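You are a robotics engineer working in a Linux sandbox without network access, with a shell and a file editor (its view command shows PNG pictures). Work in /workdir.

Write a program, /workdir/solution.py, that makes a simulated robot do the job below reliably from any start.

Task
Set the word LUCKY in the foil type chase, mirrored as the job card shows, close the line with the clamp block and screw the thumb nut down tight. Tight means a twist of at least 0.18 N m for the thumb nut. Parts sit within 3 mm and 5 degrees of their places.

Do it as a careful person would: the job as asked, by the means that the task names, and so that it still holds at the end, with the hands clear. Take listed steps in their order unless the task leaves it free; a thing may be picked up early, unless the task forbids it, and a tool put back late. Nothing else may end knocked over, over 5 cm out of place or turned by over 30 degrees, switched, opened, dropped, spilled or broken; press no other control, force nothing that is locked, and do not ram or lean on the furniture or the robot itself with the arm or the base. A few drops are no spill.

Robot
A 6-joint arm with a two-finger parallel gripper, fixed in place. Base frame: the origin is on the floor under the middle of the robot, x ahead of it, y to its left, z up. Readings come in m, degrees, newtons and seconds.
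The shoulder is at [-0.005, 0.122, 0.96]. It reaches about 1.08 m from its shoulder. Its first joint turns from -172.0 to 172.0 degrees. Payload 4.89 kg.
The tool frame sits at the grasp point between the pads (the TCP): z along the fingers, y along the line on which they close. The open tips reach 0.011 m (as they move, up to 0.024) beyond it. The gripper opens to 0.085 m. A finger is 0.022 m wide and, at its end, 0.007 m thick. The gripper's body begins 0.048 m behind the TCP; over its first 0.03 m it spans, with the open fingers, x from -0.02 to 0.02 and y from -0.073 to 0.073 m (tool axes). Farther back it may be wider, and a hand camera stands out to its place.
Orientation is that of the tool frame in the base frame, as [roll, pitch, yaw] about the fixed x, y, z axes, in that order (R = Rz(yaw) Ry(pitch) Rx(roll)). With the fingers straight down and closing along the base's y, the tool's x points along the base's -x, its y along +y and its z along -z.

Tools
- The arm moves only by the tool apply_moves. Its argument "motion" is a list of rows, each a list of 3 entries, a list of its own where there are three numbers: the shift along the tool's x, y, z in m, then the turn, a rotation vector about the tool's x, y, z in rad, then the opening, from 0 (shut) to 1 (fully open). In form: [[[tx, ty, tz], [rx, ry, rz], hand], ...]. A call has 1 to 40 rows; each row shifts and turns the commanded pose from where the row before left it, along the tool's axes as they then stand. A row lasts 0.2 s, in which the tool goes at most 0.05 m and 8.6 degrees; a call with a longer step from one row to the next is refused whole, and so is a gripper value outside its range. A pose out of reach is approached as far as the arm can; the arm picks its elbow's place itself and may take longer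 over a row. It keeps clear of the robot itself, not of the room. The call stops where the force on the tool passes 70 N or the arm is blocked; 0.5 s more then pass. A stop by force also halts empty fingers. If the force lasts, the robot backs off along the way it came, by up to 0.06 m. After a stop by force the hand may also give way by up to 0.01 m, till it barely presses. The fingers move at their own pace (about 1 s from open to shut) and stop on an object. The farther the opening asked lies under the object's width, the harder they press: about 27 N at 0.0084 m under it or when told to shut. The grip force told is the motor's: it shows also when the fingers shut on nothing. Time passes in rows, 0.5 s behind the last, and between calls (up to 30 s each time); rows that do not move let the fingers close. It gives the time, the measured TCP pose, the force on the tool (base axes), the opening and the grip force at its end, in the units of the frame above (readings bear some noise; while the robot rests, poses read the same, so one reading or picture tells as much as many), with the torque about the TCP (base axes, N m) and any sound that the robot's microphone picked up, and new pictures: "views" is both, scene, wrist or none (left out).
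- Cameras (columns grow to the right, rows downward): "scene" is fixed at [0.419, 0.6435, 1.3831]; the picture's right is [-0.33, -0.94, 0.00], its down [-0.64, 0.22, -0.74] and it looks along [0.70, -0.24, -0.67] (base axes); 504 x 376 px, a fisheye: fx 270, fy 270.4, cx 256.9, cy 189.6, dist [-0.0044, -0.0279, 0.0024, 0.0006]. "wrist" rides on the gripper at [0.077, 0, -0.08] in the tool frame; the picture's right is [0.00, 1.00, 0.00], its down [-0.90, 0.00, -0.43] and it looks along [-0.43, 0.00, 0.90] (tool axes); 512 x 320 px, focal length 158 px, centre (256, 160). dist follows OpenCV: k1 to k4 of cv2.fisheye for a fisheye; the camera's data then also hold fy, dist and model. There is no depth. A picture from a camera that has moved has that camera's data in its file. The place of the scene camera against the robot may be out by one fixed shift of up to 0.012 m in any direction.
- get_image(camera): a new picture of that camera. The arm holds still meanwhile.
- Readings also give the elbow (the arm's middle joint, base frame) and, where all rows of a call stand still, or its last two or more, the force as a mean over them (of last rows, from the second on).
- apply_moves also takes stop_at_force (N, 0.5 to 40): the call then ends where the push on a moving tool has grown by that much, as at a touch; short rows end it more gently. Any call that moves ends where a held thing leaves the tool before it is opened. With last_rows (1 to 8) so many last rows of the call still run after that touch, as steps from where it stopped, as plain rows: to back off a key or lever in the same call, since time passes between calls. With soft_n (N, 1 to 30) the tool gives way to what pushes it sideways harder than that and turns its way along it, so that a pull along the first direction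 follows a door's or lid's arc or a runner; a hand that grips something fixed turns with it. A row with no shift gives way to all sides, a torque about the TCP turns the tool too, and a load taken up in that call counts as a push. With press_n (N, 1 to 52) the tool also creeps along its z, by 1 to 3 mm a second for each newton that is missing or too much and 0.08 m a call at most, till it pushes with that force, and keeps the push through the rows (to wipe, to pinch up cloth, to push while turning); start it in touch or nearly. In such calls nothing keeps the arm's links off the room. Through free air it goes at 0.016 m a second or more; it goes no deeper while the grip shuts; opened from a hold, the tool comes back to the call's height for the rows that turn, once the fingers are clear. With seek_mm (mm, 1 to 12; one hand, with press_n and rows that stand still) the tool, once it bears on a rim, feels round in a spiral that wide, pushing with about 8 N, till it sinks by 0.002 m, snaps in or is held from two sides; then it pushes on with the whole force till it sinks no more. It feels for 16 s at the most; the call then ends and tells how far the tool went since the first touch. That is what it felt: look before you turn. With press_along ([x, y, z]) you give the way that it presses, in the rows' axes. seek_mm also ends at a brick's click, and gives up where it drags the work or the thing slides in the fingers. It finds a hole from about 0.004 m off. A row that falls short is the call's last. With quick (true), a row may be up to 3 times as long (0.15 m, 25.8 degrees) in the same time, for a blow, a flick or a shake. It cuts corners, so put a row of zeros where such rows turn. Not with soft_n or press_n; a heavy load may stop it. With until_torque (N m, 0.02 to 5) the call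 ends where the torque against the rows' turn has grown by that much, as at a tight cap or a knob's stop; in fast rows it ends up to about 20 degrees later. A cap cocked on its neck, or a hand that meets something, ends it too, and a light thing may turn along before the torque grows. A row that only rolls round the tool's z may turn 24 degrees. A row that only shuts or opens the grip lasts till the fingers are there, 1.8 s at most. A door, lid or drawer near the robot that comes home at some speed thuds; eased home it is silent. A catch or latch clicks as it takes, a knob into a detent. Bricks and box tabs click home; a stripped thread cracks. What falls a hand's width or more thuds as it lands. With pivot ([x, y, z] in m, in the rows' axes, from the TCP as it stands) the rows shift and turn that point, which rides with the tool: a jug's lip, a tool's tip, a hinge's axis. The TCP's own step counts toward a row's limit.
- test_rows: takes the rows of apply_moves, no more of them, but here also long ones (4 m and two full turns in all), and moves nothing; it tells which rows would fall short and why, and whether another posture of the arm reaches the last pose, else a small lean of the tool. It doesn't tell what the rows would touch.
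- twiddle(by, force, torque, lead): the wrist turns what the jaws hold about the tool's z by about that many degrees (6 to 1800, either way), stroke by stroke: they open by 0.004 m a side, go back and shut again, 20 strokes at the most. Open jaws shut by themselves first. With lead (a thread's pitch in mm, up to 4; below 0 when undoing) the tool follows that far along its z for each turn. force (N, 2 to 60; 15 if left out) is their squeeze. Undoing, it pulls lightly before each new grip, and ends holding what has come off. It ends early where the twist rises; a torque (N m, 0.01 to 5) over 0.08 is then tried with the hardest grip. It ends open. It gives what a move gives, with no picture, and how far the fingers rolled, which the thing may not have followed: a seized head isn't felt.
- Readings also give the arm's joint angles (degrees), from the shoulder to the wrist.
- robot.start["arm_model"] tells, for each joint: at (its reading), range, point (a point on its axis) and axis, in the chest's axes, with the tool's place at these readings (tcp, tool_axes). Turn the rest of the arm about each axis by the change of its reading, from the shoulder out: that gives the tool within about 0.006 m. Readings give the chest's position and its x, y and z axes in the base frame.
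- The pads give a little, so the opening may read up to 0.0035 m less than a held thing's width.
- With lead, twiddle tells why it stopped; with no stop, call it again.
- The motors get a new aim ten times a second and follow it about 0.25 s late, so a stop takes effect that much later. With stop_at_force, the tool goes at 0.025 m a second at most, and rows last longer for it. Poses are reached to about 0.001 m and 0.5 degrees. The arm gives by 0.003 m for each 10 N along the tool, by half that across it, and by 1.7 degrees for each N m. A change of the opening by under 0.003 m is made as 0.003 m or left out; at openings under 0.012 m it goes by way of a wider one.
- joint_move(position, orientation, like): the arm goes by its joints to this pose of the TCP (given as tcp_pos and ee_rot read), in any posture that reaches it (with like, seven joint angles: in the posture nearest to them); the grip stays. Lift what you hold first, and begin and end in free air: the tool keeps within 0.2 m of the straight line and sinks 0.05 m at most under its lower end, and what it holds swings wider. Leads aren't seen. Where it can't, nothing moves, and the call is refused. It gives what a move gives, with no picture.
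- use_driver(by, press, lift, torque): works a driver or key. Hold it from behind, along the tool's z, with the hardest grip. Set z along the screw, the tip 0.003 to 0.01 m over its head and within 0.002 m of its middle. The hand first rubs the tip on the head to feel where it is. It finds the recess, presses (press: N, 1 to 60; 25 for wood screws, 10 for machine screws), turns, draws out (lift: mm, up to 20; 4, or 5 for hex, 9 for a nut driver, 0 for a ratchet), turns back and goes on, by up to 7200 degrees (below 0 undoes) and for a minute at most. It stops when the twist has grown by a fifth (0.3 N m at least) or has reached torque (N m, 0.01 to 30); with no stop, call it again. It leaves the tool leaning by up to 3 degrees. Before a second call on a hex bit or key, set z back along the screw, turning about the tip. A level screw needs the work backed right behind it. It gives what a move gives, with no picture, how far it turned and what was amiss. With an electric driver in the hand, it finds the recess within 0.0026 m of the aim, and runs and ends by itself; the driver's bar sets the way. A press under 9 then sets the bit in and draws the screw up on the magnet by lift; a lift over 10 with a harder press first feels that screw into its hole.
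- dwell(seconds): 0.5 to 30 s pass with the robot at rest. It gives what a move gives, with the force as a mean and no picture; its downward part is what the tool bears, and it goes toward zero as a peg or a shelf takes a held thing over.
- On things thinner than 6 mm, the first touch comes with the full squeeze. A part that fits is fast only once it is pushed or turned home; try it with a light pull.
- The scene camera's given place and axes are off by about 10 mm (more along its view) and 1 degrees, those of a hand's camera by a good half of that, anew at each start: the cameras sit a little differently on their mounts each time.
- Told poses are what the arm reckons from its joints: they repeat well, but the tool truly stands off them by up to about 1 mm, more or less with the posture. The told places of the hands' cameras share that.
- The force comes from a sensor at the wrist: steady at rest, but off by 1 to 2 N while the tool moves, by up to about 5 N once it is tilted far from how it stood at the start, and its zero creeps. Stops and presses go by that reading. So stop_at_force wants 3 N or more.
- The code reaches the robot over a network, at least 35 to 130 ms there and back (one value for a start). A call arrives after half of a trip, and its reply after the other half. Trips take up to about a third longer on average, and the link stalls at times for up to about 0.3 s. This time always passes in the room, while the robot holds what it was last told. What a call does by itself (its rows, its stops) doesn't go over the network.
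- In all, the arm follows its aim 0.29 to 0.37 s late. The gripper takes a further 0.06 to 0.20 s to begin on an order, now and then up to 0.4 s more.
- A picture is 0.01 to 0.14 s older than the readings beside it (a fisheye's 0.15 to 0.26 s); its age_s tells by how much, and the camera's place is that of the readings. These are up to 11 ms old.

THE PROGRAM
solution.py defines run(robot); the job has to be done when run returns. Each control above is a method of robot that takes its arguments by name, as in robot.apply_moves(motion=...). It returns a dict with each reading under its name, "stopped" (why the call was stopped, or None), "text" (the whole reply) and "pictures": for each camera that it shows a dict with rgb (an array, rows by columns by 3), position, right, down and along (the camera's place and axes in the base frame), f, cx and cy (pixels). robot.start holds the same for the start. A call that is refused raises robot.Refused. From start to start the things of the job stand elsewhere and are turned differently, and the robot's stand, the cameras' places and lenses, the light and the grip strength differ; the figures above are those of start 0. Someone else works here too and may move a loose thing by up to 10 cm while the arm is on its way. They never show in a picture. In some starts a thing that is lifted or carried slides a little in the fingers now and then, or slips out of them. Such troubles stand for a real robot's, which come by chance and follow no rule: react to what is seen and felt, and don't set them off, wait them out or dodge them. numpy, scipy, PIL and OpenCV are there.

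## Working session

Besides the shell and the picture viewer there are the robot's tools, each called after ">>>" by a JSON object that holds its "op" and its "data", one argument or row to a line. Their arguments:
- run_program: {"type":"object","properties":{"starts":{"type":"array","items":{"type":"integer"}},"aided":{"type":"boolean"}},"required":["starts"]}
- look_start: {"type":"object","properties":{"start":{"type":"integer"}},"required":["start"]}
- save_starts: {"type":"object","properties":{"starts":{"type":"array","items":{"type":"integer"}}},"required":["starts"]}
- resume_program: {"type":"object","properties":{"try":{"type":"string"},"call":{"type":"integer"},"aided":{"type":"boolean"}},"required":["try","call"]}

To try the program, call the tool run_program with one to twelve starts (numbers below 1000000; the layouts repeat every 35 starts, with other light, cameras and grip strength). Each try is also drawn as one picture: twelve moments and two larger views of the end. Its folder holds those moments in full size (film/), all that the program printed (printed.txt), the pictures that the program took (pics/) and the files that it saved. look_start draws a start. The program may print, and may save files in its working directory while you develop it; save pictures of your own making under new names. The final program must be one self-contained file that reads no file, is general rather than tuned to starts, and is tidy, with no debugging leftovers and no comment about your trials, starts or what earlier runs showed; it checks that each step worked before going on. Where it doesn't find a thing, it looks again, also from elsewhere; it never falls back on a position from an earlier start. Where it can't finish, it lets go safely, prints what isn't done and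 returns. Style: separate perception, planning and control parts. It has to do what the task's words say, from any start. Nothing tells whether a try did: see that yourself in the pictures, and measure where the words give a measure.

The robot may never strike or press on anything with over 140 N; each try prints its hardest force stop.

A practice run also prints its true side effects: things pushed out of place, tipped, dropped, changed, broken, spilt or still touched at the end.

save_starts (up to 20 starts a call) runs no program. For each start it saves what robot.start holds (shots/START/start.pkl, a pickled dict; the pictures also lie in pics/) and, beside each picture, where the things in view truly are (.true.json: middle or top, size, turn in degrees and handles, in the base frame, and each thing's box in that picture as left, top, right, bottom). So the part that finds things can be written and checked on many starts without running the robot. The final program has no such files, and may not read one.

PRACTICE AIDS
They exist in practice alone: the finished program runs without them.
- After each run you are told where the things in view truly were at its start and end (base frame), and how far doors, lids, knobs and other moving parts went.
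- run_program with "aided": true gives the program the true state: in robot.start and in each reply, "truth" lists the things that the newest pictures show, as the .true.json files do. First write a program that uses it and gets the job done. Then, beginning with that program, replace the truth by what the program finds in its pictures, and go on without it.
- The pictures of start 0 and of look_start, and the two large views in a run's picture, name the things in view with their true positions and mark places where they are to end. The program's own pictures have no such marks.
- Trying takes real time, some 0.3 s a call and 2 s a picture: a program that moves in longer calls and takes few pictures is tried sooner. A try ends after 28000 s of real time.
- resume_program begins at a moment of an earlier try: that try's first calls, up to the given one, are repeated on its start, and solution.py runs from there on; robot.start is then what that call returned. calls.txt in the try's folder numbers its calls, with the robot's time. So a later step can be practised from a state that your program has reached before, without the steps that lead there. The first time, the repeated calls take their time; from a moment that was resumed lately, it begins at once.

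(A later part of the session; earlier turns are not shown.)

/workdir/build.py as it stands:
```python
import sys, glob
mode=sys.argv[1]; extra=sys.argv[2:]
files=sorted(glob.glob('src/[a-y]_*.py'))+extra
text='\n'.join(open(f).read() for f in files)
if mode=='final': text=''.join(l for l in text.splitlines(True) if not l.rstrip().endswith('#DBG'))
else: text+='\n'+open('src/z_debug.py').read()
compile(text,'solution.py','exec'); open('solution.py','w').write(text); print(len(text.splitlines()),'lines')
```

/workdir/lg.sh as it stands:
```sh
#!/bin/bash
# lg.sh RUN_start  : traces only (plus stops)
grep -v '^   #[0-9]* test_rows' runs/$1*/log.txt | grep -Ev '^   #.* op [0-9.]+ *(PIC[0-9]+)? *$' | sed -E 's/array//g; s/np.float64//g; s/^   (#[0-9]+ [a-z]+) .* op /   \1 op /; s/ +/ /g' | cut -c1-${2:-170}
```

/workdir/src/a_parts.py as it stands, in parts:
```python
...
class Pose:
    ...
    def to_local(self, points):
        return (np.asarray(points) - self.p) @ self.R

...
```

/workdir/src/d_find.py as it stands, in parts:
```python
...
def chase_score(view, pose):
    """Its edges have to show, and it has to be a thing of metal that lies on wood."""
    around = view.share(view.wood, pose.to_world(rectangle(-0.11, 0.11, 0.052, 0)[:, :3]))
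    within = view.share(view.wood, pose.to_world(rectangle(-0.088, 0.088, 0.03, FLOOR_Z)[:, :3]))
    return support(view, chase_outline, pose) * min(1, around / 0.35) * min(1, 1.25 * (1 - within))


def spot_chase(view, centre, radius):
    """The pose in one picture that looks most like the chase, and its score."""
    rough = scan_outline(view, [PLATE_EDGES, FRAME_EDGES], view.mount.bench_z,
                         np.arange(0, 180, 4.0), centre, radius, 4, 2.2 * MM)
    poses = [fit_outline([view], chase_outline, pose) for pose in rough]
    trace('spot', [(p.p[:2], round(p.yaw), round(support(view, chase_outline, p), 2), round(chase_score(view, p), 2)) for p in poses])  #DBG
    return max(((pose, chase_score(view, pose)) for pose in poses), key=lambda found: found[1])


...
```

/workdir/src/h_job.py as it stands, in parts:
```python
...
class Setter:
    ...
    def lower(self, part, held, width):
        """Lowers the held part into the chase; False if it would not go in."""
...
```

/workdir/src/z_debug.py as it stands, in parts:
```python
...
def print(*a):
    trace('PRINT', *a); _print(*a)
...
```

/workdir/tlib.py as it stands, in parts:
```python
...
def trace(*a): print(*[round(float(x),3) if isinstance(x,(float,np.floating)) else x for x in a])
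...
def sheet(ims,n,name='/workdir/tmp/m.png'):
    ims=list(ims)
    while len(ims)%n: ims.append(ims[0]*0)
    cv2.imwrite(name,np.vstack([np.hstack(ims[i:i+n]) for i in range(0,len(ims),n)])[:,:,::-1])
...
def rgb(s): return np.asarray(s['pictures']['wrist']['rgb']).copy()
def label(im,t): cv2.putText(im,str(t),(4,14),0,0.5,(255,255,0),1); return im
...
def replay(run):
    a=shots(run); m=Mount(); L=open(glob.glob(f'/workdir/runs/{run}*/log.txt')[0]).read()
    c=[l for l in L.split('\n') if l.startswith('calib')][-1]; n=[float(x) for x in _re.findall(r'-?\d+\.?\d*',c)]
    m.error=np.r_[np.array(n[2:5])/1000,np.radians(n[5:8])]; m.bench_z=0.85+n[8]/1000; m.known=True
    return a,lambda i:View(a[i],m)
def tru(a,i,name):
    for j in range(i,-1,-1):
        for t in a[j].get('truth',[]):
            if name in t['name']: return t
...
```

View /workdir/tmp/m.png

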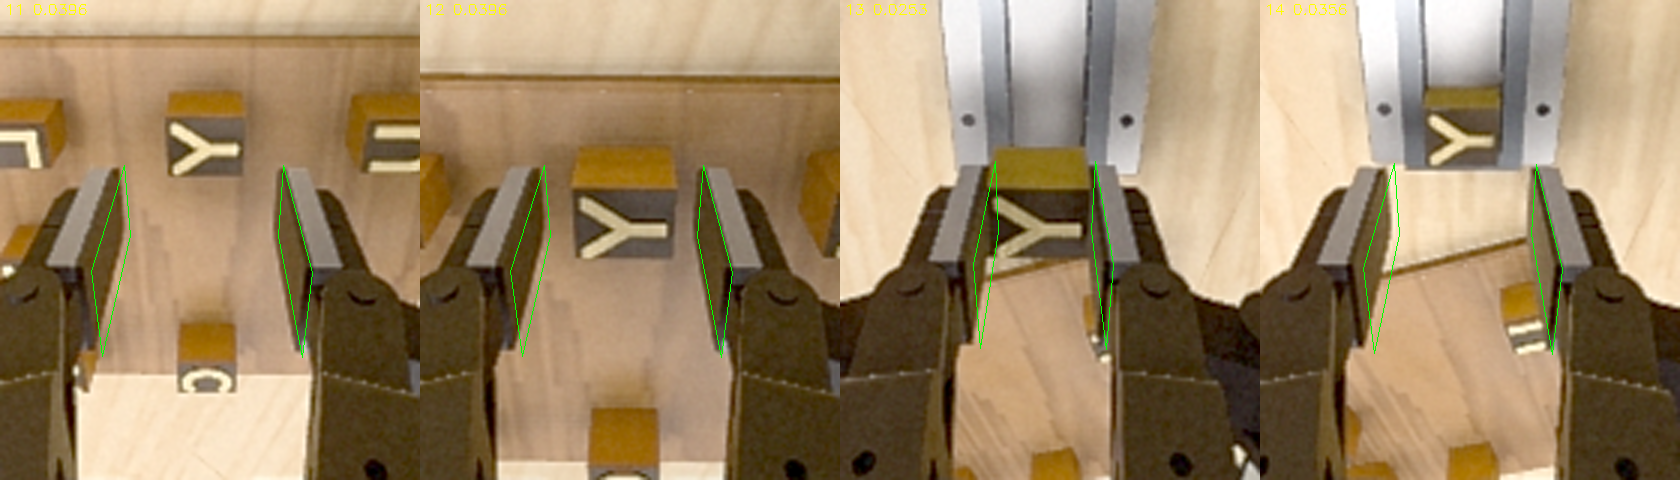

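```bash
cd /workdir && python - <<'E'
p='src/d_find.py'; s=open(p).read()
a=s.index("    trace('spot'"); b=s.index('\n',a)
s=s[:a]+"    trace('spot', [round(chase_score(view, p), 2) for p in poses])  #DBG"+s[b:]
open(p,'w').write(s)
E
python build.py dev
```

```text
1351 lines
```

>>> {"op": "run_program", "data": {
  "starts": [0,1],
  "aided": true
}}

```text
start 0: the program ran to its end; ended at 427 s after 276 calls; force stops 0; side effects: none; picture: runs/014_start0/film.png
truly, at the start (base frame, m): letter y type middle [0.848, 0.135, 0.872], turned -117.0 degrees; letter k type middle [0.956, 0.206, 0.872], turned -117.0 degrees; letter c type middle [0.899, 0.235, 0.872], turned -117.0 degrees; letter u type middle [0.791, 0.164, 0.872], turned -117.0 degrees; letter l type middle [0.905, 0.106, 0.872], turned -117.0 degrees; clamp block middle [0.551, -0.078, 0.859], turned -79.0 degrees; thumb nut middle [0.511, -0.155, 0.858], turned -180.0 degrees
truly, at the end (base frame, m): letter y type middle [0.743, 0.071, 0.878], turned -135.0 degrees; letter k type middle [0.728, 0.056, 0.878], turned -135.0 degrees; letter c type middle [0.899, 0.235, 0.872], turned -116.0 degrees; letter u type middle [0.791, 0.164, 0.872], turned -117.0 degrees; letter l type middle [0.905, 0.106, 0.872], turned -117.0 degrees; clamp block middle [0.551, -0.078, 0.859], turned -79.0 degrees; thumb nut middle [0.511, -0.155, 0.858], turned -180.0 degrees; letter v type middle [0.841, 0.264, 0.872], turned -117.0 degrees; letter t type middle [0.93, 0.156, 0.872], turned -117.0 degrees; type board middle [0.873, 0.185, 0.855], turned -117.0 degrees; type chase middle [0.693, 0.021, 0.87], turned -135.0 degrees; jewel case lid middle [1.061, -0.028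, 0.889], turned to -0.0 degrees (shut 0.0, open 98.0); jewel case middle [1.061, -0.028, 0.864], turned -135.0 degrees; favour tin lid middle [1.188, 0.099, 0.894], turned -135.0 degrees; star bow middle [0.912, -0.092, 0.862], turned 45.0 degrees; favour tin middle [1.188, 0.099, 0.873], turned -135.0 degrees
truly, parts that move: jewel case lid turns from 0 (shut) to 98 (open) degrees: -0 at the start, -0 to -0 on the way, -0 at the end; ring case lid turns from 0 (shut) to 98 (open) degrees: -0 at the start, -0 to -0 on the way, -0 at the end
Not done: letter C, letter U, letter L, clamp block, thumb nut (the letter C could not be seated).

start 1: the program ran to its end; ended at 407 s after 140 calls; force stops 0; side effects: none; picture: runs/014_start1/film.png
truly, at the start (base frame, m): letter y type middle [0.847, 0.144, 0.872], turned -129.0 degrees; letter k type middle [0.967, 0.192, 0.872], turned -129.0 degrees; letter c type middle [0.917, 0.232, 0.872], turned -129.0 degrees; letter u type middle [0.797, 0.184, 0.872], turned -129.0 degrees; letter l type middle [0.897, 0.104, 0.872], turned -129.0 degrees; clamp block middle [0.552, -0.245, 0.859], turned -152.0 degrees; thumb nut middle [0.585, -0.092, 0.858], turned -138.0 degrees; job card middle [0.719, -0.13, 0.875], turned -136.0 degrees; gift box middle [0.792, -0.297, 0.878], turned -135.0 degrees; type chase middle [0.693, 0.021, 0.87], turned -135.0 degrees; gift box lid middle [0.693, -0.396, 0.86], turned -135.0 degrees; star bow middle [0.912, -0.092, 0.862], turned 45.0 degrees
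truly, at the end (base frame, m): letter y type middle [0.743, 0.071, 0.878], turned -135.0 degrees; letter k type middle [0.728, 0.056, 0.878], turned -135.0 degrees; letter c type middle [0.714, 0.042, 0.878], turned -135.0 degrees; letter u type middle [0.7, 0.028, 0.878], turned -135.0 degrees; letter l type middle [0.687, 0.015, 0.878], turned -135.0 degrees; clamp block middle [0.661, -0.012, 0.875], turned -134.0 degrees; thumb nut middle [0.652, -0.021, 0.893], turned -29.0 degrees; type chase middle [0.693, 0.021, 0.87], turned -135.0 degrees; job card middle [0.719, -0.13, 0.875], turned -136.0 degrees; star bow middle [0.912, -0.092, 0.862], turned 45.0 degrees; gift box middle [0.792, -0.297, 0.878], turned -135.0 degrees; type board middle [0.882, 0.188, 0.855], turned -129.0 degrees; star bow middle [0.976, -0.156, 0.862], turned 45.0 degrees; letter v type middle [0.867, 0.272, 0.872], turned -129.0 degrees; gift box lid middle [0.693, -0.396, 0.86], turned -135.0 degrees; jewel case lid middle [1.061, -0.029, 0.889], turned to -0.0 degrees (shut 0.0, open 98.0)
truly, parts that move: ribbon winder reel table turns from 0 (shut) to 360 (open) degrees: 0 at the start, 0 to 0 on the way, 0 at the end; jewel case lid turns from 0 (shut) to 98 (open) degrees: -0 at the start, -0 to -0 on the way, -0 at the end; ring case lid turns from 0 (shut) to 98 (open) degrees: -0 at the start, -0 to -0 on the way, -0 at the end
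Done: the word is set, the line closed and the nut tight.
```

```bash
cd /workdir && ./lg.sh 014_start0 | grep -A32 'sightings letter C' | head -40; echo; ./lg.sh 014_start1 150 | grep -Ev '^(spot|settle|close|sightings)'
```

```text
sightings letter C [(([898.01, 232.27, 872.45]), -118, 1.04), (([791.31, 163.89, 860.45]), 101, 0.44), (([923.11, 97.72, 860.45]), -31, 0.31)]
close letter C [898.11 232.21 872.45] -115.568 1.06
close letter C [899.17 231.82 872.45] -115.066 1.064
tri letter C [899.4 232.63 870.28] -115.1 ground 9.823 tilt 0.0 [1.06 1.06]
plan letter C True [ 3. 0. 24.6] 0.0 0.0 0.039 [0.71 0.04 0.88]
track letter C [ 0.1 -0.23 0. ] -1.229 1.077
track letter C [-0.36 0.23 0. ] -0.216 1.066
sightings letter C [(([898.04, 232.28, 872.45]), -116, 1.07), (([909.5 , 98.93, 860.45]), -145, 0.27), (([892.63, 100.71, 886.45]), -38, 0.13)]
close letter C [898.3 232.21 872.45] -116.815 1.067
close letter C [898.74 231.81 872.45] -116.232 1.068
tri letter C [898.97 232.36 871.18] -116.1 ground 10.73 tilt 1.496 [1.08 1.08]
plan letter C True [ 3. 0. 24.6] -180.0 0.0 0.039 [0.71 0.04 0.88]
track letter C [-0.33 0.05 0. ] 0.968 1.058
track letter C [0.01 0.08 0. ] -1.66 1.064
sightings letter C [(([898.17, 232.28, 872.45]), -116, 1.05), (([909.8 , 99.13, 860.45]), -146, 0.26), (([902.19, 92.13, 872.45]), -23, 0.24)]
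close letter C [898.04 232.23 872.45] -116.201 1.067
close letter C [898.89 231.92 872.45] -115.763 1.067
tri letter C [899.12 232.58 870.62] -115.9 ground 10.163 tilt 0.0 [1.07 1.07]
plan letter C True [ 3. 0. 24.6] 0.0 0.0 0.031 [0.71 0.04 0.88]
track letter C [0.11 0.08 0. ] -0.698 1.061
track letter C [-0.22 0.31 0. ] -0.191 1.031
sightings letter C [(([898.15, 232.12, 872.45]), -116, 1.07), (([978.77, 182.54, 860.45]), 57, 0.3), (([909.69, 99.08, 860.45]), -146, 0.25)]
close letter C [898.12 232.37 872.45] -115.273 1.058
close letter C [898.73 231.75 872.45] -115.551 1.059
tri letter C [899.07 232.57 870.59] -115.4 ground 10.138 tilt 0.0 [1.07 1.07]
plan letter C True [ 3. 0. 24.6] -180.0 0.0 0.031 [0.71 0.04 0.88]
track letter C [0.07 0.08 0. ] -0.009 1.071
track letter C [-0.05 0.28 0. ] -1.057 1.05
sightings letter C [(([898.09, 232.27, 872.45]), -116, 1.05), (([902.66, 105.78, 872.45]), -131, 0.26), (([903.17, 267.21, 872.45]), 34, 0.25)]
close letter C [898.33 232.44 872.45] -115.811 1.064
close letter C [898.99 231.81 872.45] -115.944 1.069
tri letter C [899.35 232.65 870.5 ] -115.7 ground 10.052 tilt 0.0 [1.07 1.07]
plan letter C True [ 7.15 0. 26.15] 0.0 10.0 0.039 [0.71 0.04 0.88]
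track letter C [-0.01 -0.25 0. ] -0.552 1.074
track letter C [-0.09 0.04 0. ] -0.068 1.028
sightings letter C [(([898.26, 232.24, 872.45]), -117, 1.05), (([909.86, 98.57, 860.45]), -133, 0.31), (([874.61, 347.32, 860.45]), 164, 0.24)]
close letter C [898.15 232.26 872.45] -116.044 1.061
close letter C [898.9 231.89 872.45] -115.102 1.065
tri letter C [899.14 232.55 870.75] -115.3 ground 10.297 tilt 0.893 [1.07 1.07]
plan letter C True [ 7.15 0. 26.15] 0.0 10.0 0.031 [0.71 0.04 0.88]

calib 290 0.332 [4.35 0.53 6.36] [-0.28 0.1 -0.91] -0.259 [0.13 0.15 0.28 0.44 0.73 1.61 0.15]
calib 711 0.484 [4.91 0.14 5.86] [-0.31 -0.15 -0.11] -0.774 [0.06 0.08 0.1 0.19 0.18 0.13 0.13]
tri letter Y [845.47 144.1 871.34] -128.3 ground 10.617 tilt 0.0 [1.02 1.02]
plan letter Y True [ 1.5 0. 24.6] 0.0 0.0 0.039 [0.74 0.07 0.88]
track letter Y [0.17 0.04 0. ] -0.588 1.069
track letter Y [ 0.07 -0.14 0. ] 0.337 1.044
inhand letter Y [ 0.12 -1.34 -0. ] 0.0 [ 0.61 -1.47 0.33] [ 0. -1.2 0. ] [1.03 1.04]
follow [0.51 0.06 0. ] 0.059 0.751
err [-0.11 -0.02 -0.08]
lower letter Y 0 0 short 0.817 err [-0.51 0.11 0.82] 0.206 T [0.01 0.09 0. ]
push 4.287
follow [-0.2 -0.06 0. ] 0.052 0.753
seated letter Y [0.15 0.3 0. ] -0.186 1.073
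tri letter K [965.56 191.49 870.9 ] -128.9 ground 10.177 tilt 1.496 [0.99 1.03]
plan letter K True [ 6.15 0. 26.15] 0.0 10.0 0.039 [0.73 0.06 0.88]
track letter K [ 0.51 -0.31 0. ] -0.162 1.063
track letter K [-0.66 0.25 0. ] 0.218 1.017
inhand letter K [ 1.94 -1.41 -0. ] 0.0 [ 3.14 -1.5 0.59] [ 0. -2.78 0. ] [0.78 0.82]
follow [ 0.09 -0.17 0. ] -0.145 0.749
err [-0.34 -0.48 0.31]
lower letter K 0 0 short 2.277 err [-0.19 -0.36 2.28] 0.299 T [ 0.04 0.01 -0.02]
push 6.28
follow [-0.04 -0.03 0. ] -0.018 0.741
seated letter K [1.42 0.38 0. ] 0.052 1.006
tri letter C [915.41 231.25 870.85] -128.0 ground 10.128 tilt 0.0 [1.03 1.03]
plan letter C True [ 3. 0. 24.6] 0.0 0.0 0.039 [0.71 0.04 0.88]
track letter C [ 0.03 -0.2 0. ] -0.57 1.061
track letter C [-0.24 0.14 0. ] -0.229 1.026
inhand letter C [-0.44 -1.17 0. ] 0.0 [-0.44 -1.17 0. ] [0. 0. 0.] [1. 1.]
follow [-0.28 0.21 0. ] 0.195 0.739
err [ 0.26 -0.23 -0.37]
lower letter C 0 0 short 0.228 err [-0.01 -0.12 0.23] 0.222 T [0.04 0.04 0. ]
push 4.532
follow [ 0.07 -0.02 0. ] -0.042 0.733
seated letter C [0.62 0.05 0. ] 0.891 1.08
tri letter U [795.93 183.78 871.48] -128.4 ground 10.75 tilt 1.653 [1.06 1.06]
plan letter U True [ 2.5 0. 24.6] 0.0 0.0 0.039 [0.7 0.03 0.88]
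track letter U [ 0.42 -0. 0. ] 0.191 1.084
track letter U [-0.04 -0.1 0. ] -0.605 1.025
inhand letter U [ 0.05 -0.79 -0. ] 0.0 [ 0.66 -0.79 0.44] [-0. -1.04 0. ] [1.07 1.08]
follow [ 0.09 -0.1 0. ] -0.093 0.771
err [-0.18 -0.25 -0.56]
lower letter U 0 0 short 0.75 err [-0.03 0.06 0.75] 0.356 T [0.01 0.03 0. ]
push 4.57
follow [-0.32 -0.06 0. ] 0.082 0.781
seated letter U [0.28 0.59 0. ] -0.324 1.024
tri letter L [896.05 104.11 871.04] -128.6 ground 10.318 tilt 0.0 [1.03 1.03]
plan letter L True [ 4. 0. 24.6] 0.0 0.0 0.039 [0.69 0.02 0.88]
track letter L [0.05 0.08 0. ] 0.831 1.068
track letter L [-0.02 -0.17 0. ] -0.022 1.04
inhand letter L [-0.5 -0.86 0. ] 0.0 [-0.65 -0.82 0.28] [-0. 1.44 -0. ] [0.94 0.94]
follow [0.08 0.11 0. ] 0.014 0.751
err [-0.08 0.73 -0.11]
lower letter L 0 0 short 0.217 err [-0.31 0.57 0.22] 0.16 T [-0.04 0.01 -0.01]
push 3.772
follow [ 0.38 -0.08 0. ] -0.07 0.796
seated letter L [0.01 0.03 0. ] 0.188 1.076
tri clamp block [ 550.49 -245.08 858.85] 27.7 ground 0.127 tilt 0.359 [1.14 1.13]
hole -2.877
plan clamp block True [-10. 0. 26.4] 0.0 0.0 0.039 [ 0.66 -0.01 0.87]
track clamp block [ 0.26 -0.15 0. ] -0.142 1.27
track clamp block [-0.11 0.18 0. ] 0.071 1.219
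inhand clamp block [-0.15 -1.28 0. ] 0.073 [-0.14 -1.26 0. ] [-0. 0.62 0.07] [0.99 0.99]
follow [-0.23 -0.21 0. ] -0.06 0.72
err [-0.09 -0.19 -0.15]
lower clamp block 0 0 short 0.026 err [-0.47 0.2 0.03] 0.363 T [ 0.03 0.16 -0.01]
push 1.213
follow [-0.11 0.19 0. ] -0.005 0.877
seated clamp block [-0.73 0.35 0. ] 0.275 0.577
tri thumb nut [583.53 -91.77 856.11] 28.9 ground -1.112 tilt 3.829 [0.87 1. ]
plan thumb nut True [ 0. 0. 20.8] 0.0 0.0 0.042 [ 0.65 -0.02 0.89]
track thumb nut [-0.72 -0.47 0. ] 0.0 0.911
track thumb nut [-0.78 0.22 0. ] 0.0 1.003
inhand thumb nut [ 2.15 -0.91 -0. ] 0.0 [ 3.74 -0.86 2.06] [ 0. -3.28 0. ] [0.83 0.82]
follow [-0.32 0.08 0. ] 0.004 0.842
err [-0.48 1.22 -0.39]
lower thumb nut 0 0 short 4.874 err [-0.09 0.76 4.87] 0.289 T [-0.08 -0.01 -0.03]
 #134 apply op 27.2 the tool went since the first touch: [-0.0002, -0.0001, -0.0003] stopped in row 5: it sank and bears again, or is held from two si
 #135 twidd op 41.6 fingers rolled: 720.0 strokes: 5
 #136 twidd op 41.6 fingers rolled: 720.0 strokes: 5
 #137 twidd op 41.6 fingers rolled: 437.0 strokes: 5 stopped: the twist at the wrist rose to the torque asked for
tight 1877.0
follow [ 0.31 -0.11 0. ] 0.169 0.714
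seated thumb nut [0.42 0.34 0. ] -0.371 1.055
PRINT Done: the word is set, the line closed and the nut tight.
cpu 29.69
```

```bash
cd /workdir && grep -A12 -m1 'plan letter C' runs/014_start0/log.txt | cut -c1-190; grep -A22 'plan letter K' runs/014_start1/log.txt | cut -c1-190 | grep '#'
```

```text
plan letter C True [ 3.   0.  24.6] 0.0 0.0 0.039 [0.71 0.04 0.88]
   #131 apply 5 t 219.7 [898.7 228.6 939. ] [ 179.9    1.1 -115.1] F [-0.7  0.2 -0.2] T [-0.04 -0.07  0.  ] op 38.7 PIC57
track letter C [ 0.1  -0.23  0.  ] -1.229 1.077
   #132 apply 2 t 220.9 [898.3 228.7 931.9] [ 179.9    1.1 -116.6] F [-0.1  0.   0.4] T [-0.01 -0.02  0.01] op 38.7 
   #133 apply 12 t 224.0 [898.7 229.3 899.2] [ 180.     1.1 -116.6] F [-0.1 -0.5  0.7] T [0.07 0.   0.01] op 38.7 PIC58
track letter C [-0.36  0.23  0.  ] -0.216 1.066
   #134 apply 1 t 225.0 [898.6 229.2 899.2] [ 179.9    1.1 -116.6] F [-0.2 -0.3  0.4] T [ 0.04 -0.03  0.01] op 38.7 
   #135 apply 4 t 226.5 [897.9 228.4 944. ] [ 179.9    1.1 -116.6] F [ 0.3  0.7 -0.2] T [-0.11  0.05  0.  ] op 38.7 PIC59
   #137 apply 10 t 229.5 [885.5 226.8 985.8] [ 179.1   15.7 -164.8] F [-0.2 -0.3 -0.3] T [ 0.04 -0.03  0.  ] op 38.7 PIC60
sightings letter C [(array([898.04, 232.28, 872.45]), -116, 1.07), (array([909.5 ,  98.93, 860.45]), -145, 0.27), (array([892.63, 100.71, 886.45]), -38, 0.13)]
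   #139 apply 3 t 232.6 [912.5 234.6 957.9] [ 179.4   15.6 -164.8] F [0.3 0.8 0.1] T [-0.13  0.06 -0.01] op 38.7 PIC61
close letter C [898.3  232.21 872.45] -116.815 1.067
   #141 apply 11 t 236.3 [905.8 252.2 956.5] [-179.8   10.9 -109.5] F [-0.9 -0.1 -0.1] T [ 0.   -0.13 -0.04] op 38.7 PIC62
   #40 apply 6 t 70.8 [960.7 187.3 935.8] [ 180.     9.8 -128.9] F [-0.4  0.1 -0.2] T [ 0.   -0.07  0.  ] op 38.8 PIC17
   #41 apply 2 t 72.0 [961.1 187.3 929.2] [ 180.     9.9 -129. ] F [-0.3  0.3 -0.1] T [-0.04 -0.05 -0.03] op 38.8 
   #42 apply 13 t 75.3 [960.9 187.  896.4] [ 180.     9.9 -129. ] F [-0.2  0.  -0.4] T [ 0.01 -0.05 -0.01] op 38.8 PIC18
   #43 apply 1 t 76.9 [960.8 187.  896.6] [ 179.9    9.9 -129. ] F [-0.2 -0.1  0.3] T [ 0.03 -0.03 -0.01] op 25.2 
   #44 apply 16 t 80.8 [718.7  48.6 948.9] [-180.     9.8 -134.8] F [ 0.1  0.2 -2.1] T [-0.01  0.   -0.02] op 25.2 PIC19
   #45 apply 3 t 82.2 [720.9  49.2 934.7] [-180.     9.8 -134.8] F [-0.5 -0.1 -1.4] T [ 0.02 -0.09  0.  ] op 25.2 
   #46 apply 19 t 86.5 [720.9  49.  904.7] [-180.     9.8 -134.8] F [0.1 0.3 0.1] T [-0.02 -0.03 -0.02] op 25.2 
   #47 apply 2 t 87.6 [721.   49.1 905.2] [ 180.     9.7 -134.8] F [-0.1  0.3 -1.2] T [-0.06 -0.02 -0.01] op 25.2 
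   #48 apply 10 t 89.3 [722.9  50.5 905.8] [ 180.     9.7 -134.8] F [-0.7 -0.5 -1.2] T [ 0.02 -0.01 -0.02] op 25.2 
   #49 apply 1 t 90.7 [722.9  50.5 905.8] [ 180.     9.7 -134.8] F [-0.1 -0.3 -0.6] T [ 0.05 -0.02 -0.01] op 35.6 
   #50 apply 4 t 92.2 [722.8  50.5 950.4] [ 180.     9.7 -134.8] F [-0.4 -0.2 -0.5] T [ 0.04 -0.07 -0.01] op 35.6 PIC20
   #52 apply 10 t 96.2 [928.5 236.  952.7] [ 179.9   14.7 -164.7] F [-1.2 -1.1 -0.6] T [ 0.15 -0.2   0.02] op 35.6 PIC21
```

```bash
cd /workdir && grep -n '^   #' runs/014_start0/log.txt | sed -n 24,100p | awk -F'F \\[' '{print $1}' | sed -E 's/ +/ /g; s/^[0-9]+: //' | paste - - | cut -c1-200 | head -40;  ./lg.sh 014_start0 | grep -E '^(plan|inhand|lower|seated|push| #)' | head -30
```

```text
#40 apply 6 t 70.3 [953.5 197.7 937.2] [-179.8 10.1 -117.6] 	#42 apply 9 t 73.1 [941.7 200.2 982.8] [ 179.9 15. -167.2] 
#44 apply 3 t 75.7 [940.9 212.7 954. ] [ 179.9 15. -166.7] 	#46 apply 11 t 79.4 [933.7 229.7 952.2] [-179.9 10.1 -111.6] 
#49 apply 6 t 82.0 [925.2 208. 936.1] [-179.9 0.3 -118.7] 	#50 apply 2 t 83.1 [925.3 208.1 928.9] [-179.9 0.3 -118.7] 
#51 apply 12 t 86.1 [925.7 207.8 903.1] [ 180. 0.3 -118.7] 	#52 apply 1 t 87.1 [925.8 207.9 903.1] [-179.9 0.3 -118.7] 
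#53 apply 4 t 88.6 [925. 208.3 948.3] [-179.9 0.3 -118.7] 	#55 apply 10 t 91.4 [911.5 205.8 982.1] [ 179.7 15.3 -166.4] 
#57 apply 3 t 94.0 [940.3 212.3 953.5] [ 179.7 15.3 -166.3] 	#59 apply 11 t 97.7 [934.4 229.7 951.8] [-179.7 10.4 -111.1] 
#62 apply 28 t 104.9 [925. 207.7 935.6] [179.9 -0.6 61.7] 	#63 apply 2 t 106.0 [926.4 208. 928.8] [179.9 -0.6 61.8] 
#64 apply 13 t 109.2 [926.3 207.6 902.8] [180. -0.6 61.7] 	#65 apply 1 t 110.2 [926.3 207.8 902.9] [179.9 -0.6 61.8] 
#66 apply 4 t 111.7 [926.4 207.6 947.8] [179.9 -0.6 61.8] 	#68 apply 21 t 116.8 [911.2 205. 981.9] [ 179.7 15.5 -166.2] 
#70 apply 3 t 119.7 [939.9 212.7 953.7] [ 179.6 15.5 -166.2] 	#72 apply 11 t 123.3 [933.7 229.1 952.2] [-179.7 10.7 -111.4] 
#75 apply 6 t 126.2 [925.5 206.6 935.6] [-179.9 0.7 -118.6] 	#76 apply 2 t 127.4 [925.4 206.6 928.9] [-179.9 0.7 -119. ] 
#77 apply 12 t 130.5 [925.2 207.1 900. ] [ 180. 0.7 -119.1] 	#78 apply 1 t 131.5 [925.3 207.2 900.1] [-180. 0.7 -119. ] 
#79 apply 4 t 133.0 [924.8 206.8 944.9] [-179.9 0.7 -119. ] 	#81 apply 10 t 135.9 [911.3 204.9 981.9] [ 179.5 15.6 -166.5] 
#83 apply 3 t 139.0 [940.3 211.9 953.8] [ 179.5 15.6 -166.5] 	#85 apply 11 t 142.6 [934.3 228.9 952.2] [-179.8 10.5 -111.1] 
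#88 apply 28 t 149.7 [925.6 206.4 935.4] [180. -0.7 61.3] 	#89 apply 2 t 150.8 [925.7 207.2 928.4] [-180. -0.7 60.8] 
#90 apply 12 t 154.0 [925.9 208.1 900. ] [-180. -0.7 60.8] 	#91 apply 1 t 154.9 [926. 208.2 900. ] [-180. -0.7 60.8] 
#92 apply 4 t 156.5 [926.4 207.2 944.6] [-180. -0.7 60.8] 	#94 apply 21 t 161.5 [912. 204.4 981.4] [ 179.4 15.6 -166.3] 
#96 apply 3 t 164.7 [939.9 212.1 953.3] [ 179.4 15.6 -166.4] 	#98 apply 11 t 168.3 [933.7 229.1 952.6] [-179.9 10.9 -111.4] 
#101 apply 4 t 170.7 [923.4 203.4 936.7] [-179.9 10.9 -118.5] 	#102 apply 2 t 171.9 [923.2 203.4 929.4] [-179.9 10.9 -119. ] 
#103 apply 12 t 175.0 [924.2 203.7 902.2] [ 180. 10.9 -119. ] 	#104 apply 1 t 175.9 [924.3 203.9 902.4] [-179.9 10.9 -119. ] 
#105 apply 4 t 177.5 [924.2 203.3 947.2] [-179.9 10.9 -119. ] 	#107 apply 9 t 180.3 [912.2 205.1 982.6] [ 179.3 15.7 -166.7] 
#109 apply 3 t 183.3 [939.9 212.5 954.1] [ 179.3 15.7 -166.6] 	#111 apply 11 t 187.0 [933.9 229.6 952.2] [-179.7 11.1 -111.5] 
#114 apply 4 t 189.3 [923.7 203.6 937.4] [-179.8 11. -118.7] 	#115 apply 2 t 190.5 [923.8 203.9 930.6] [-179.8 11. -118.7] 
#116 apply 12 t 193.6 [924.4 203.8 897.5] [-179.8 11.1 -118.7] 	#117 apply 1 t 195.0 [924.2 203.8 897.7] [-179.9 11.1 -118.2] 
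#118 apply 15 t 198.7 [720.6 46.4 944.9] [ 179.8 11.1 -135. ] 	#119 apply 3 t 200.1 [719.7 47.8 930.9] [ 179.8 11.1 -135.5] 
#120 apply 19 t 204.0 [720.3 48.3 903.7] [ 179.8 11.1 -135.5] 	#121 apply 2 t 205.2 [720.2 48.2 904.8] [ 179.7 11.1 -135.5] 
#122 apply 10 t 207.1 [722.6 50.1 905. ] [ 179.7 11. -135.5] 	#123 apply 1 t 208.4 [722.6 50.2 905. ] [ 179.7 11. -135.5] 
#124 apply 4 t 209.9 [722.2 50.1 949.8] [ 179.7 11. -135.5] 	#126 apply 9 t 213.7 [913.2 235.1 958.3] [ 179.3 15.7 -165. ] 
#128 apply 11 t 217.3 [906.1 251.2 956.6] [-179.7 10.8 -109.7] 	#131 apply 5 t 219.7 [898.7 228.6 939. ] [ 179.9 1.1 -115.1] 
#132 apply 2 t 220.9 [898.3 228.7 931.9] [ 179.9 1.1 -116.6] 	#133 apply 12 t 224.0 [898.7 229.3 899.2] [ 180. 1.1 -116.6] 
#134 apply 1 t 225.0 [898.6 229.2 899.2] [ 179.9 1.1 -116.6] 	#135 apply 4 t 226.5 [897.9 228.4 944. ] [ 179.9 1.1 -116.6] 
#137 apply 10 t 229.5 [885.5 226.8 985.8] [ 179.1 15.7 -164.8] 	#139 apply 3 t 232.6 [912.5 234.6 957.9] [ 179.4 15.6 -164.8] 
#141 apply 11 t 236.3 [905.8 252.2 956.5] [-179.8 10.9 -109.5] 	#144 apply 28 t 243.5 [897.9 228.3 939.5] [179.8 -1. 63.7] 
#145 apply 2 t 244.7 [898.3 229.1 932.8] [179.8 -1. 64.7] 	#146 apply 13 t 248.0 [898.8 229.9 900. ] [179.8 -1. 64.7] 
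#147 apply 1 t 249.0 [898.7 229.9 900. ] [179.8 -1. 64.7] 	#148 apply 4 t 250.5 [898. 229. 944.7] [179.8 -1. 64.7] 
#150 apply 21 t 255.6 [884.6 226.6 986. ] [ 179.2 15.8 -164.8] 	#152 apply 3 t 258.5 [913. 234.7 958.2] [ 179.2 15.8 -164.8] 
#154 apply 11 t 262.2 [906. 251.5 956.4] [-179.7 10.9 -109.5] 	#157 apply 6 t 265.1 [898.8 229. 938.6] [ 179.9 1. -116. ] 
#158 apply 2 t 266.3 [898.9 228.7 932.4] [ 179.9 1.1 -116.5] 	#159 apply 12 t 269.4 [898.7 228.8 898.9] [ 179.9 1.1 -116.5] 
#160 apply 1 t 270.4 [898.7 228.8 899. ] [ 179.9 1.1 -116.5] 	
plan letter Y True [ 1.5 0. 24.6] 0.0 0.0 0.039 [0.74 0.07 0.88]
inhand letter Y [0.02 1.39 0. ] 0.0 [-0. 1.34 -0.03] [ 0. 0.01 -0. ] [1.05 1.05]
lower letter Y 0 0 short 0.965 err [0.08 0.36 0.96] -0.144 T [ 0.06 0.01 -0.01]
push 5.082
seated letter Y [0.09 0.22 0. ] -0.464 1.066
plan letter K True [ 6.15 0. 26.15] 0.0 10.0 0.039 [0.73 0.05 0.88]
plan letter K True [ 2. 0. 24.6] 0.0 0.0 0.039 [0.73 0.05 0.88]
plan letter K True [ 2. 0. 24.6] -180.0 0.0 0.039 [0.73 0.05 0.88]
plan letter K True [ 2. 0. 24.6] 0.0 0.0 0.031 [0.73 0.05 0.88]
plan letter K True [ 2. 0. 24.6] -180.0 0.0 0.031 [0.73 0.05 0.88]
plan letter K True [ 6.15 0. 26.15] 0.0 10.0 0.039 [0.73 0.05 0.88]
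plan letter K True [ 6.15 0. 26.15] 0.0 10.0 0.031 [0.73 0.05 0.88]
inhand letter K [ 0.03 1.73 -0. ] 0.0 [0.6 1.76 0.07] [-0. -1.97 -0. ] [0.91 0.93]
lower letter K 0 0 short 0.703 err [-0.54 0.33 0.7 ] -0.253 T [ 0.09 -0.08 -0.01]
push 5.508
seated letter K [0.48 0.03 0. ] -0.241 1.036
plan letter C True [ 3. 0. 24.6] 0.0 0.0 0.039 [0.71 0.04 0.88]
plan letter C True [ 3. 0. 24.6] -180.0 0.0 0.039 [0.71 0.04 0.88]
plan letter C True [ 3. 0. 24.6] 0.0 0.0 0.031 [0.71 0.04 0.88]
plan letter C True [ 3. 0. 24.6] -180.0 0.0 0.031 [0.71 0.04 0.88]
plan letter C True [ 7.15 0. 26.15] 0.0 10.0 0.039 [0.71 0.04 0.88]
plan letter C True [ 7.15 0. 26.15] 0.0 10.0 0.031 [0.71 0.04 0.88]
plan letter C True [ 7.15 -0. 26.15] -180.0 10.0 0.039 [0.71 0.04 0.88]
plan letter C True [ 7.15 -0. 26.15] -180.0 10.0 0.031 [0.71 0.04 0.88]
plan letter C True [13.1 0. 27.01] 0.0 25.0 0.039 [0.71 0.04 0.88]
plan letter C True [13.1 0. 27.01] 0.0 25.0 0.031 [0.71 0.04 0.88]
```

```bash
cd /workdir && python - <<'E'
from tlib import *
a,V=replay('014_start1'); ims=[]
L=open('runs/014_start1/log.txt').read().split('\n')
idx=[(int(L[i-1].split('PIC')[1].split()[0]),l.split('[')[0][7:].strip()) for i,l in enumerate(L) if l.startswith('inhand')]
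for i,n in idx:
    v=V(i); t=tru(a,i,n.lower()); t0=tru(a,i-1,n.lower())
    print(i,n,v.hand.to_local(t['centre'])*1000,t['tilt'],'before',V(i-1).hand.to_local(t0['centre'])*1000)
    ims.append(label(cv2.resize(v.rgb[135:235,206:306].astype(np.uint8),None,fx=2.2,fy=2.2,interpolation=cv2.INTER_CUBIC),i))
for i,n in idx: ims.append(label(cv2.resize(V(i-1).rgb[135:235,206:306].astype(np.uint8),None,fx=2.2,fy=2.2,interpolation=cv2.INTER_CUBIC),i-1))
sheet(ims,7)
E
```

```text
13 letter Y [-2.49  0.23 24.79] 0 before [-2.19 -1.53 23.89]
19 letter K [-2.88  0.04 27.8 ] 2 before [-3.41 -1.59 25.36]
25 letter C [-3.99  0.35 23.21] 0 before [-4.11 -1.5  22.5 ]
31 letter U [-4.45 -0.17 24.9 ] 0 before [-3.92 -1.35 24.41]
37 letter L [-4.62 -0.33 24.21] 1 before [-4.02 -1.5  23.7 ]
43 clamp block [ 8.81 -0.15 25.48] 0 before [ 9.07  0.05 26.25]
50 thumb nut [ 0.67  0.22 19.71] 1 before [ 1.42 -0.19 19.39]
```

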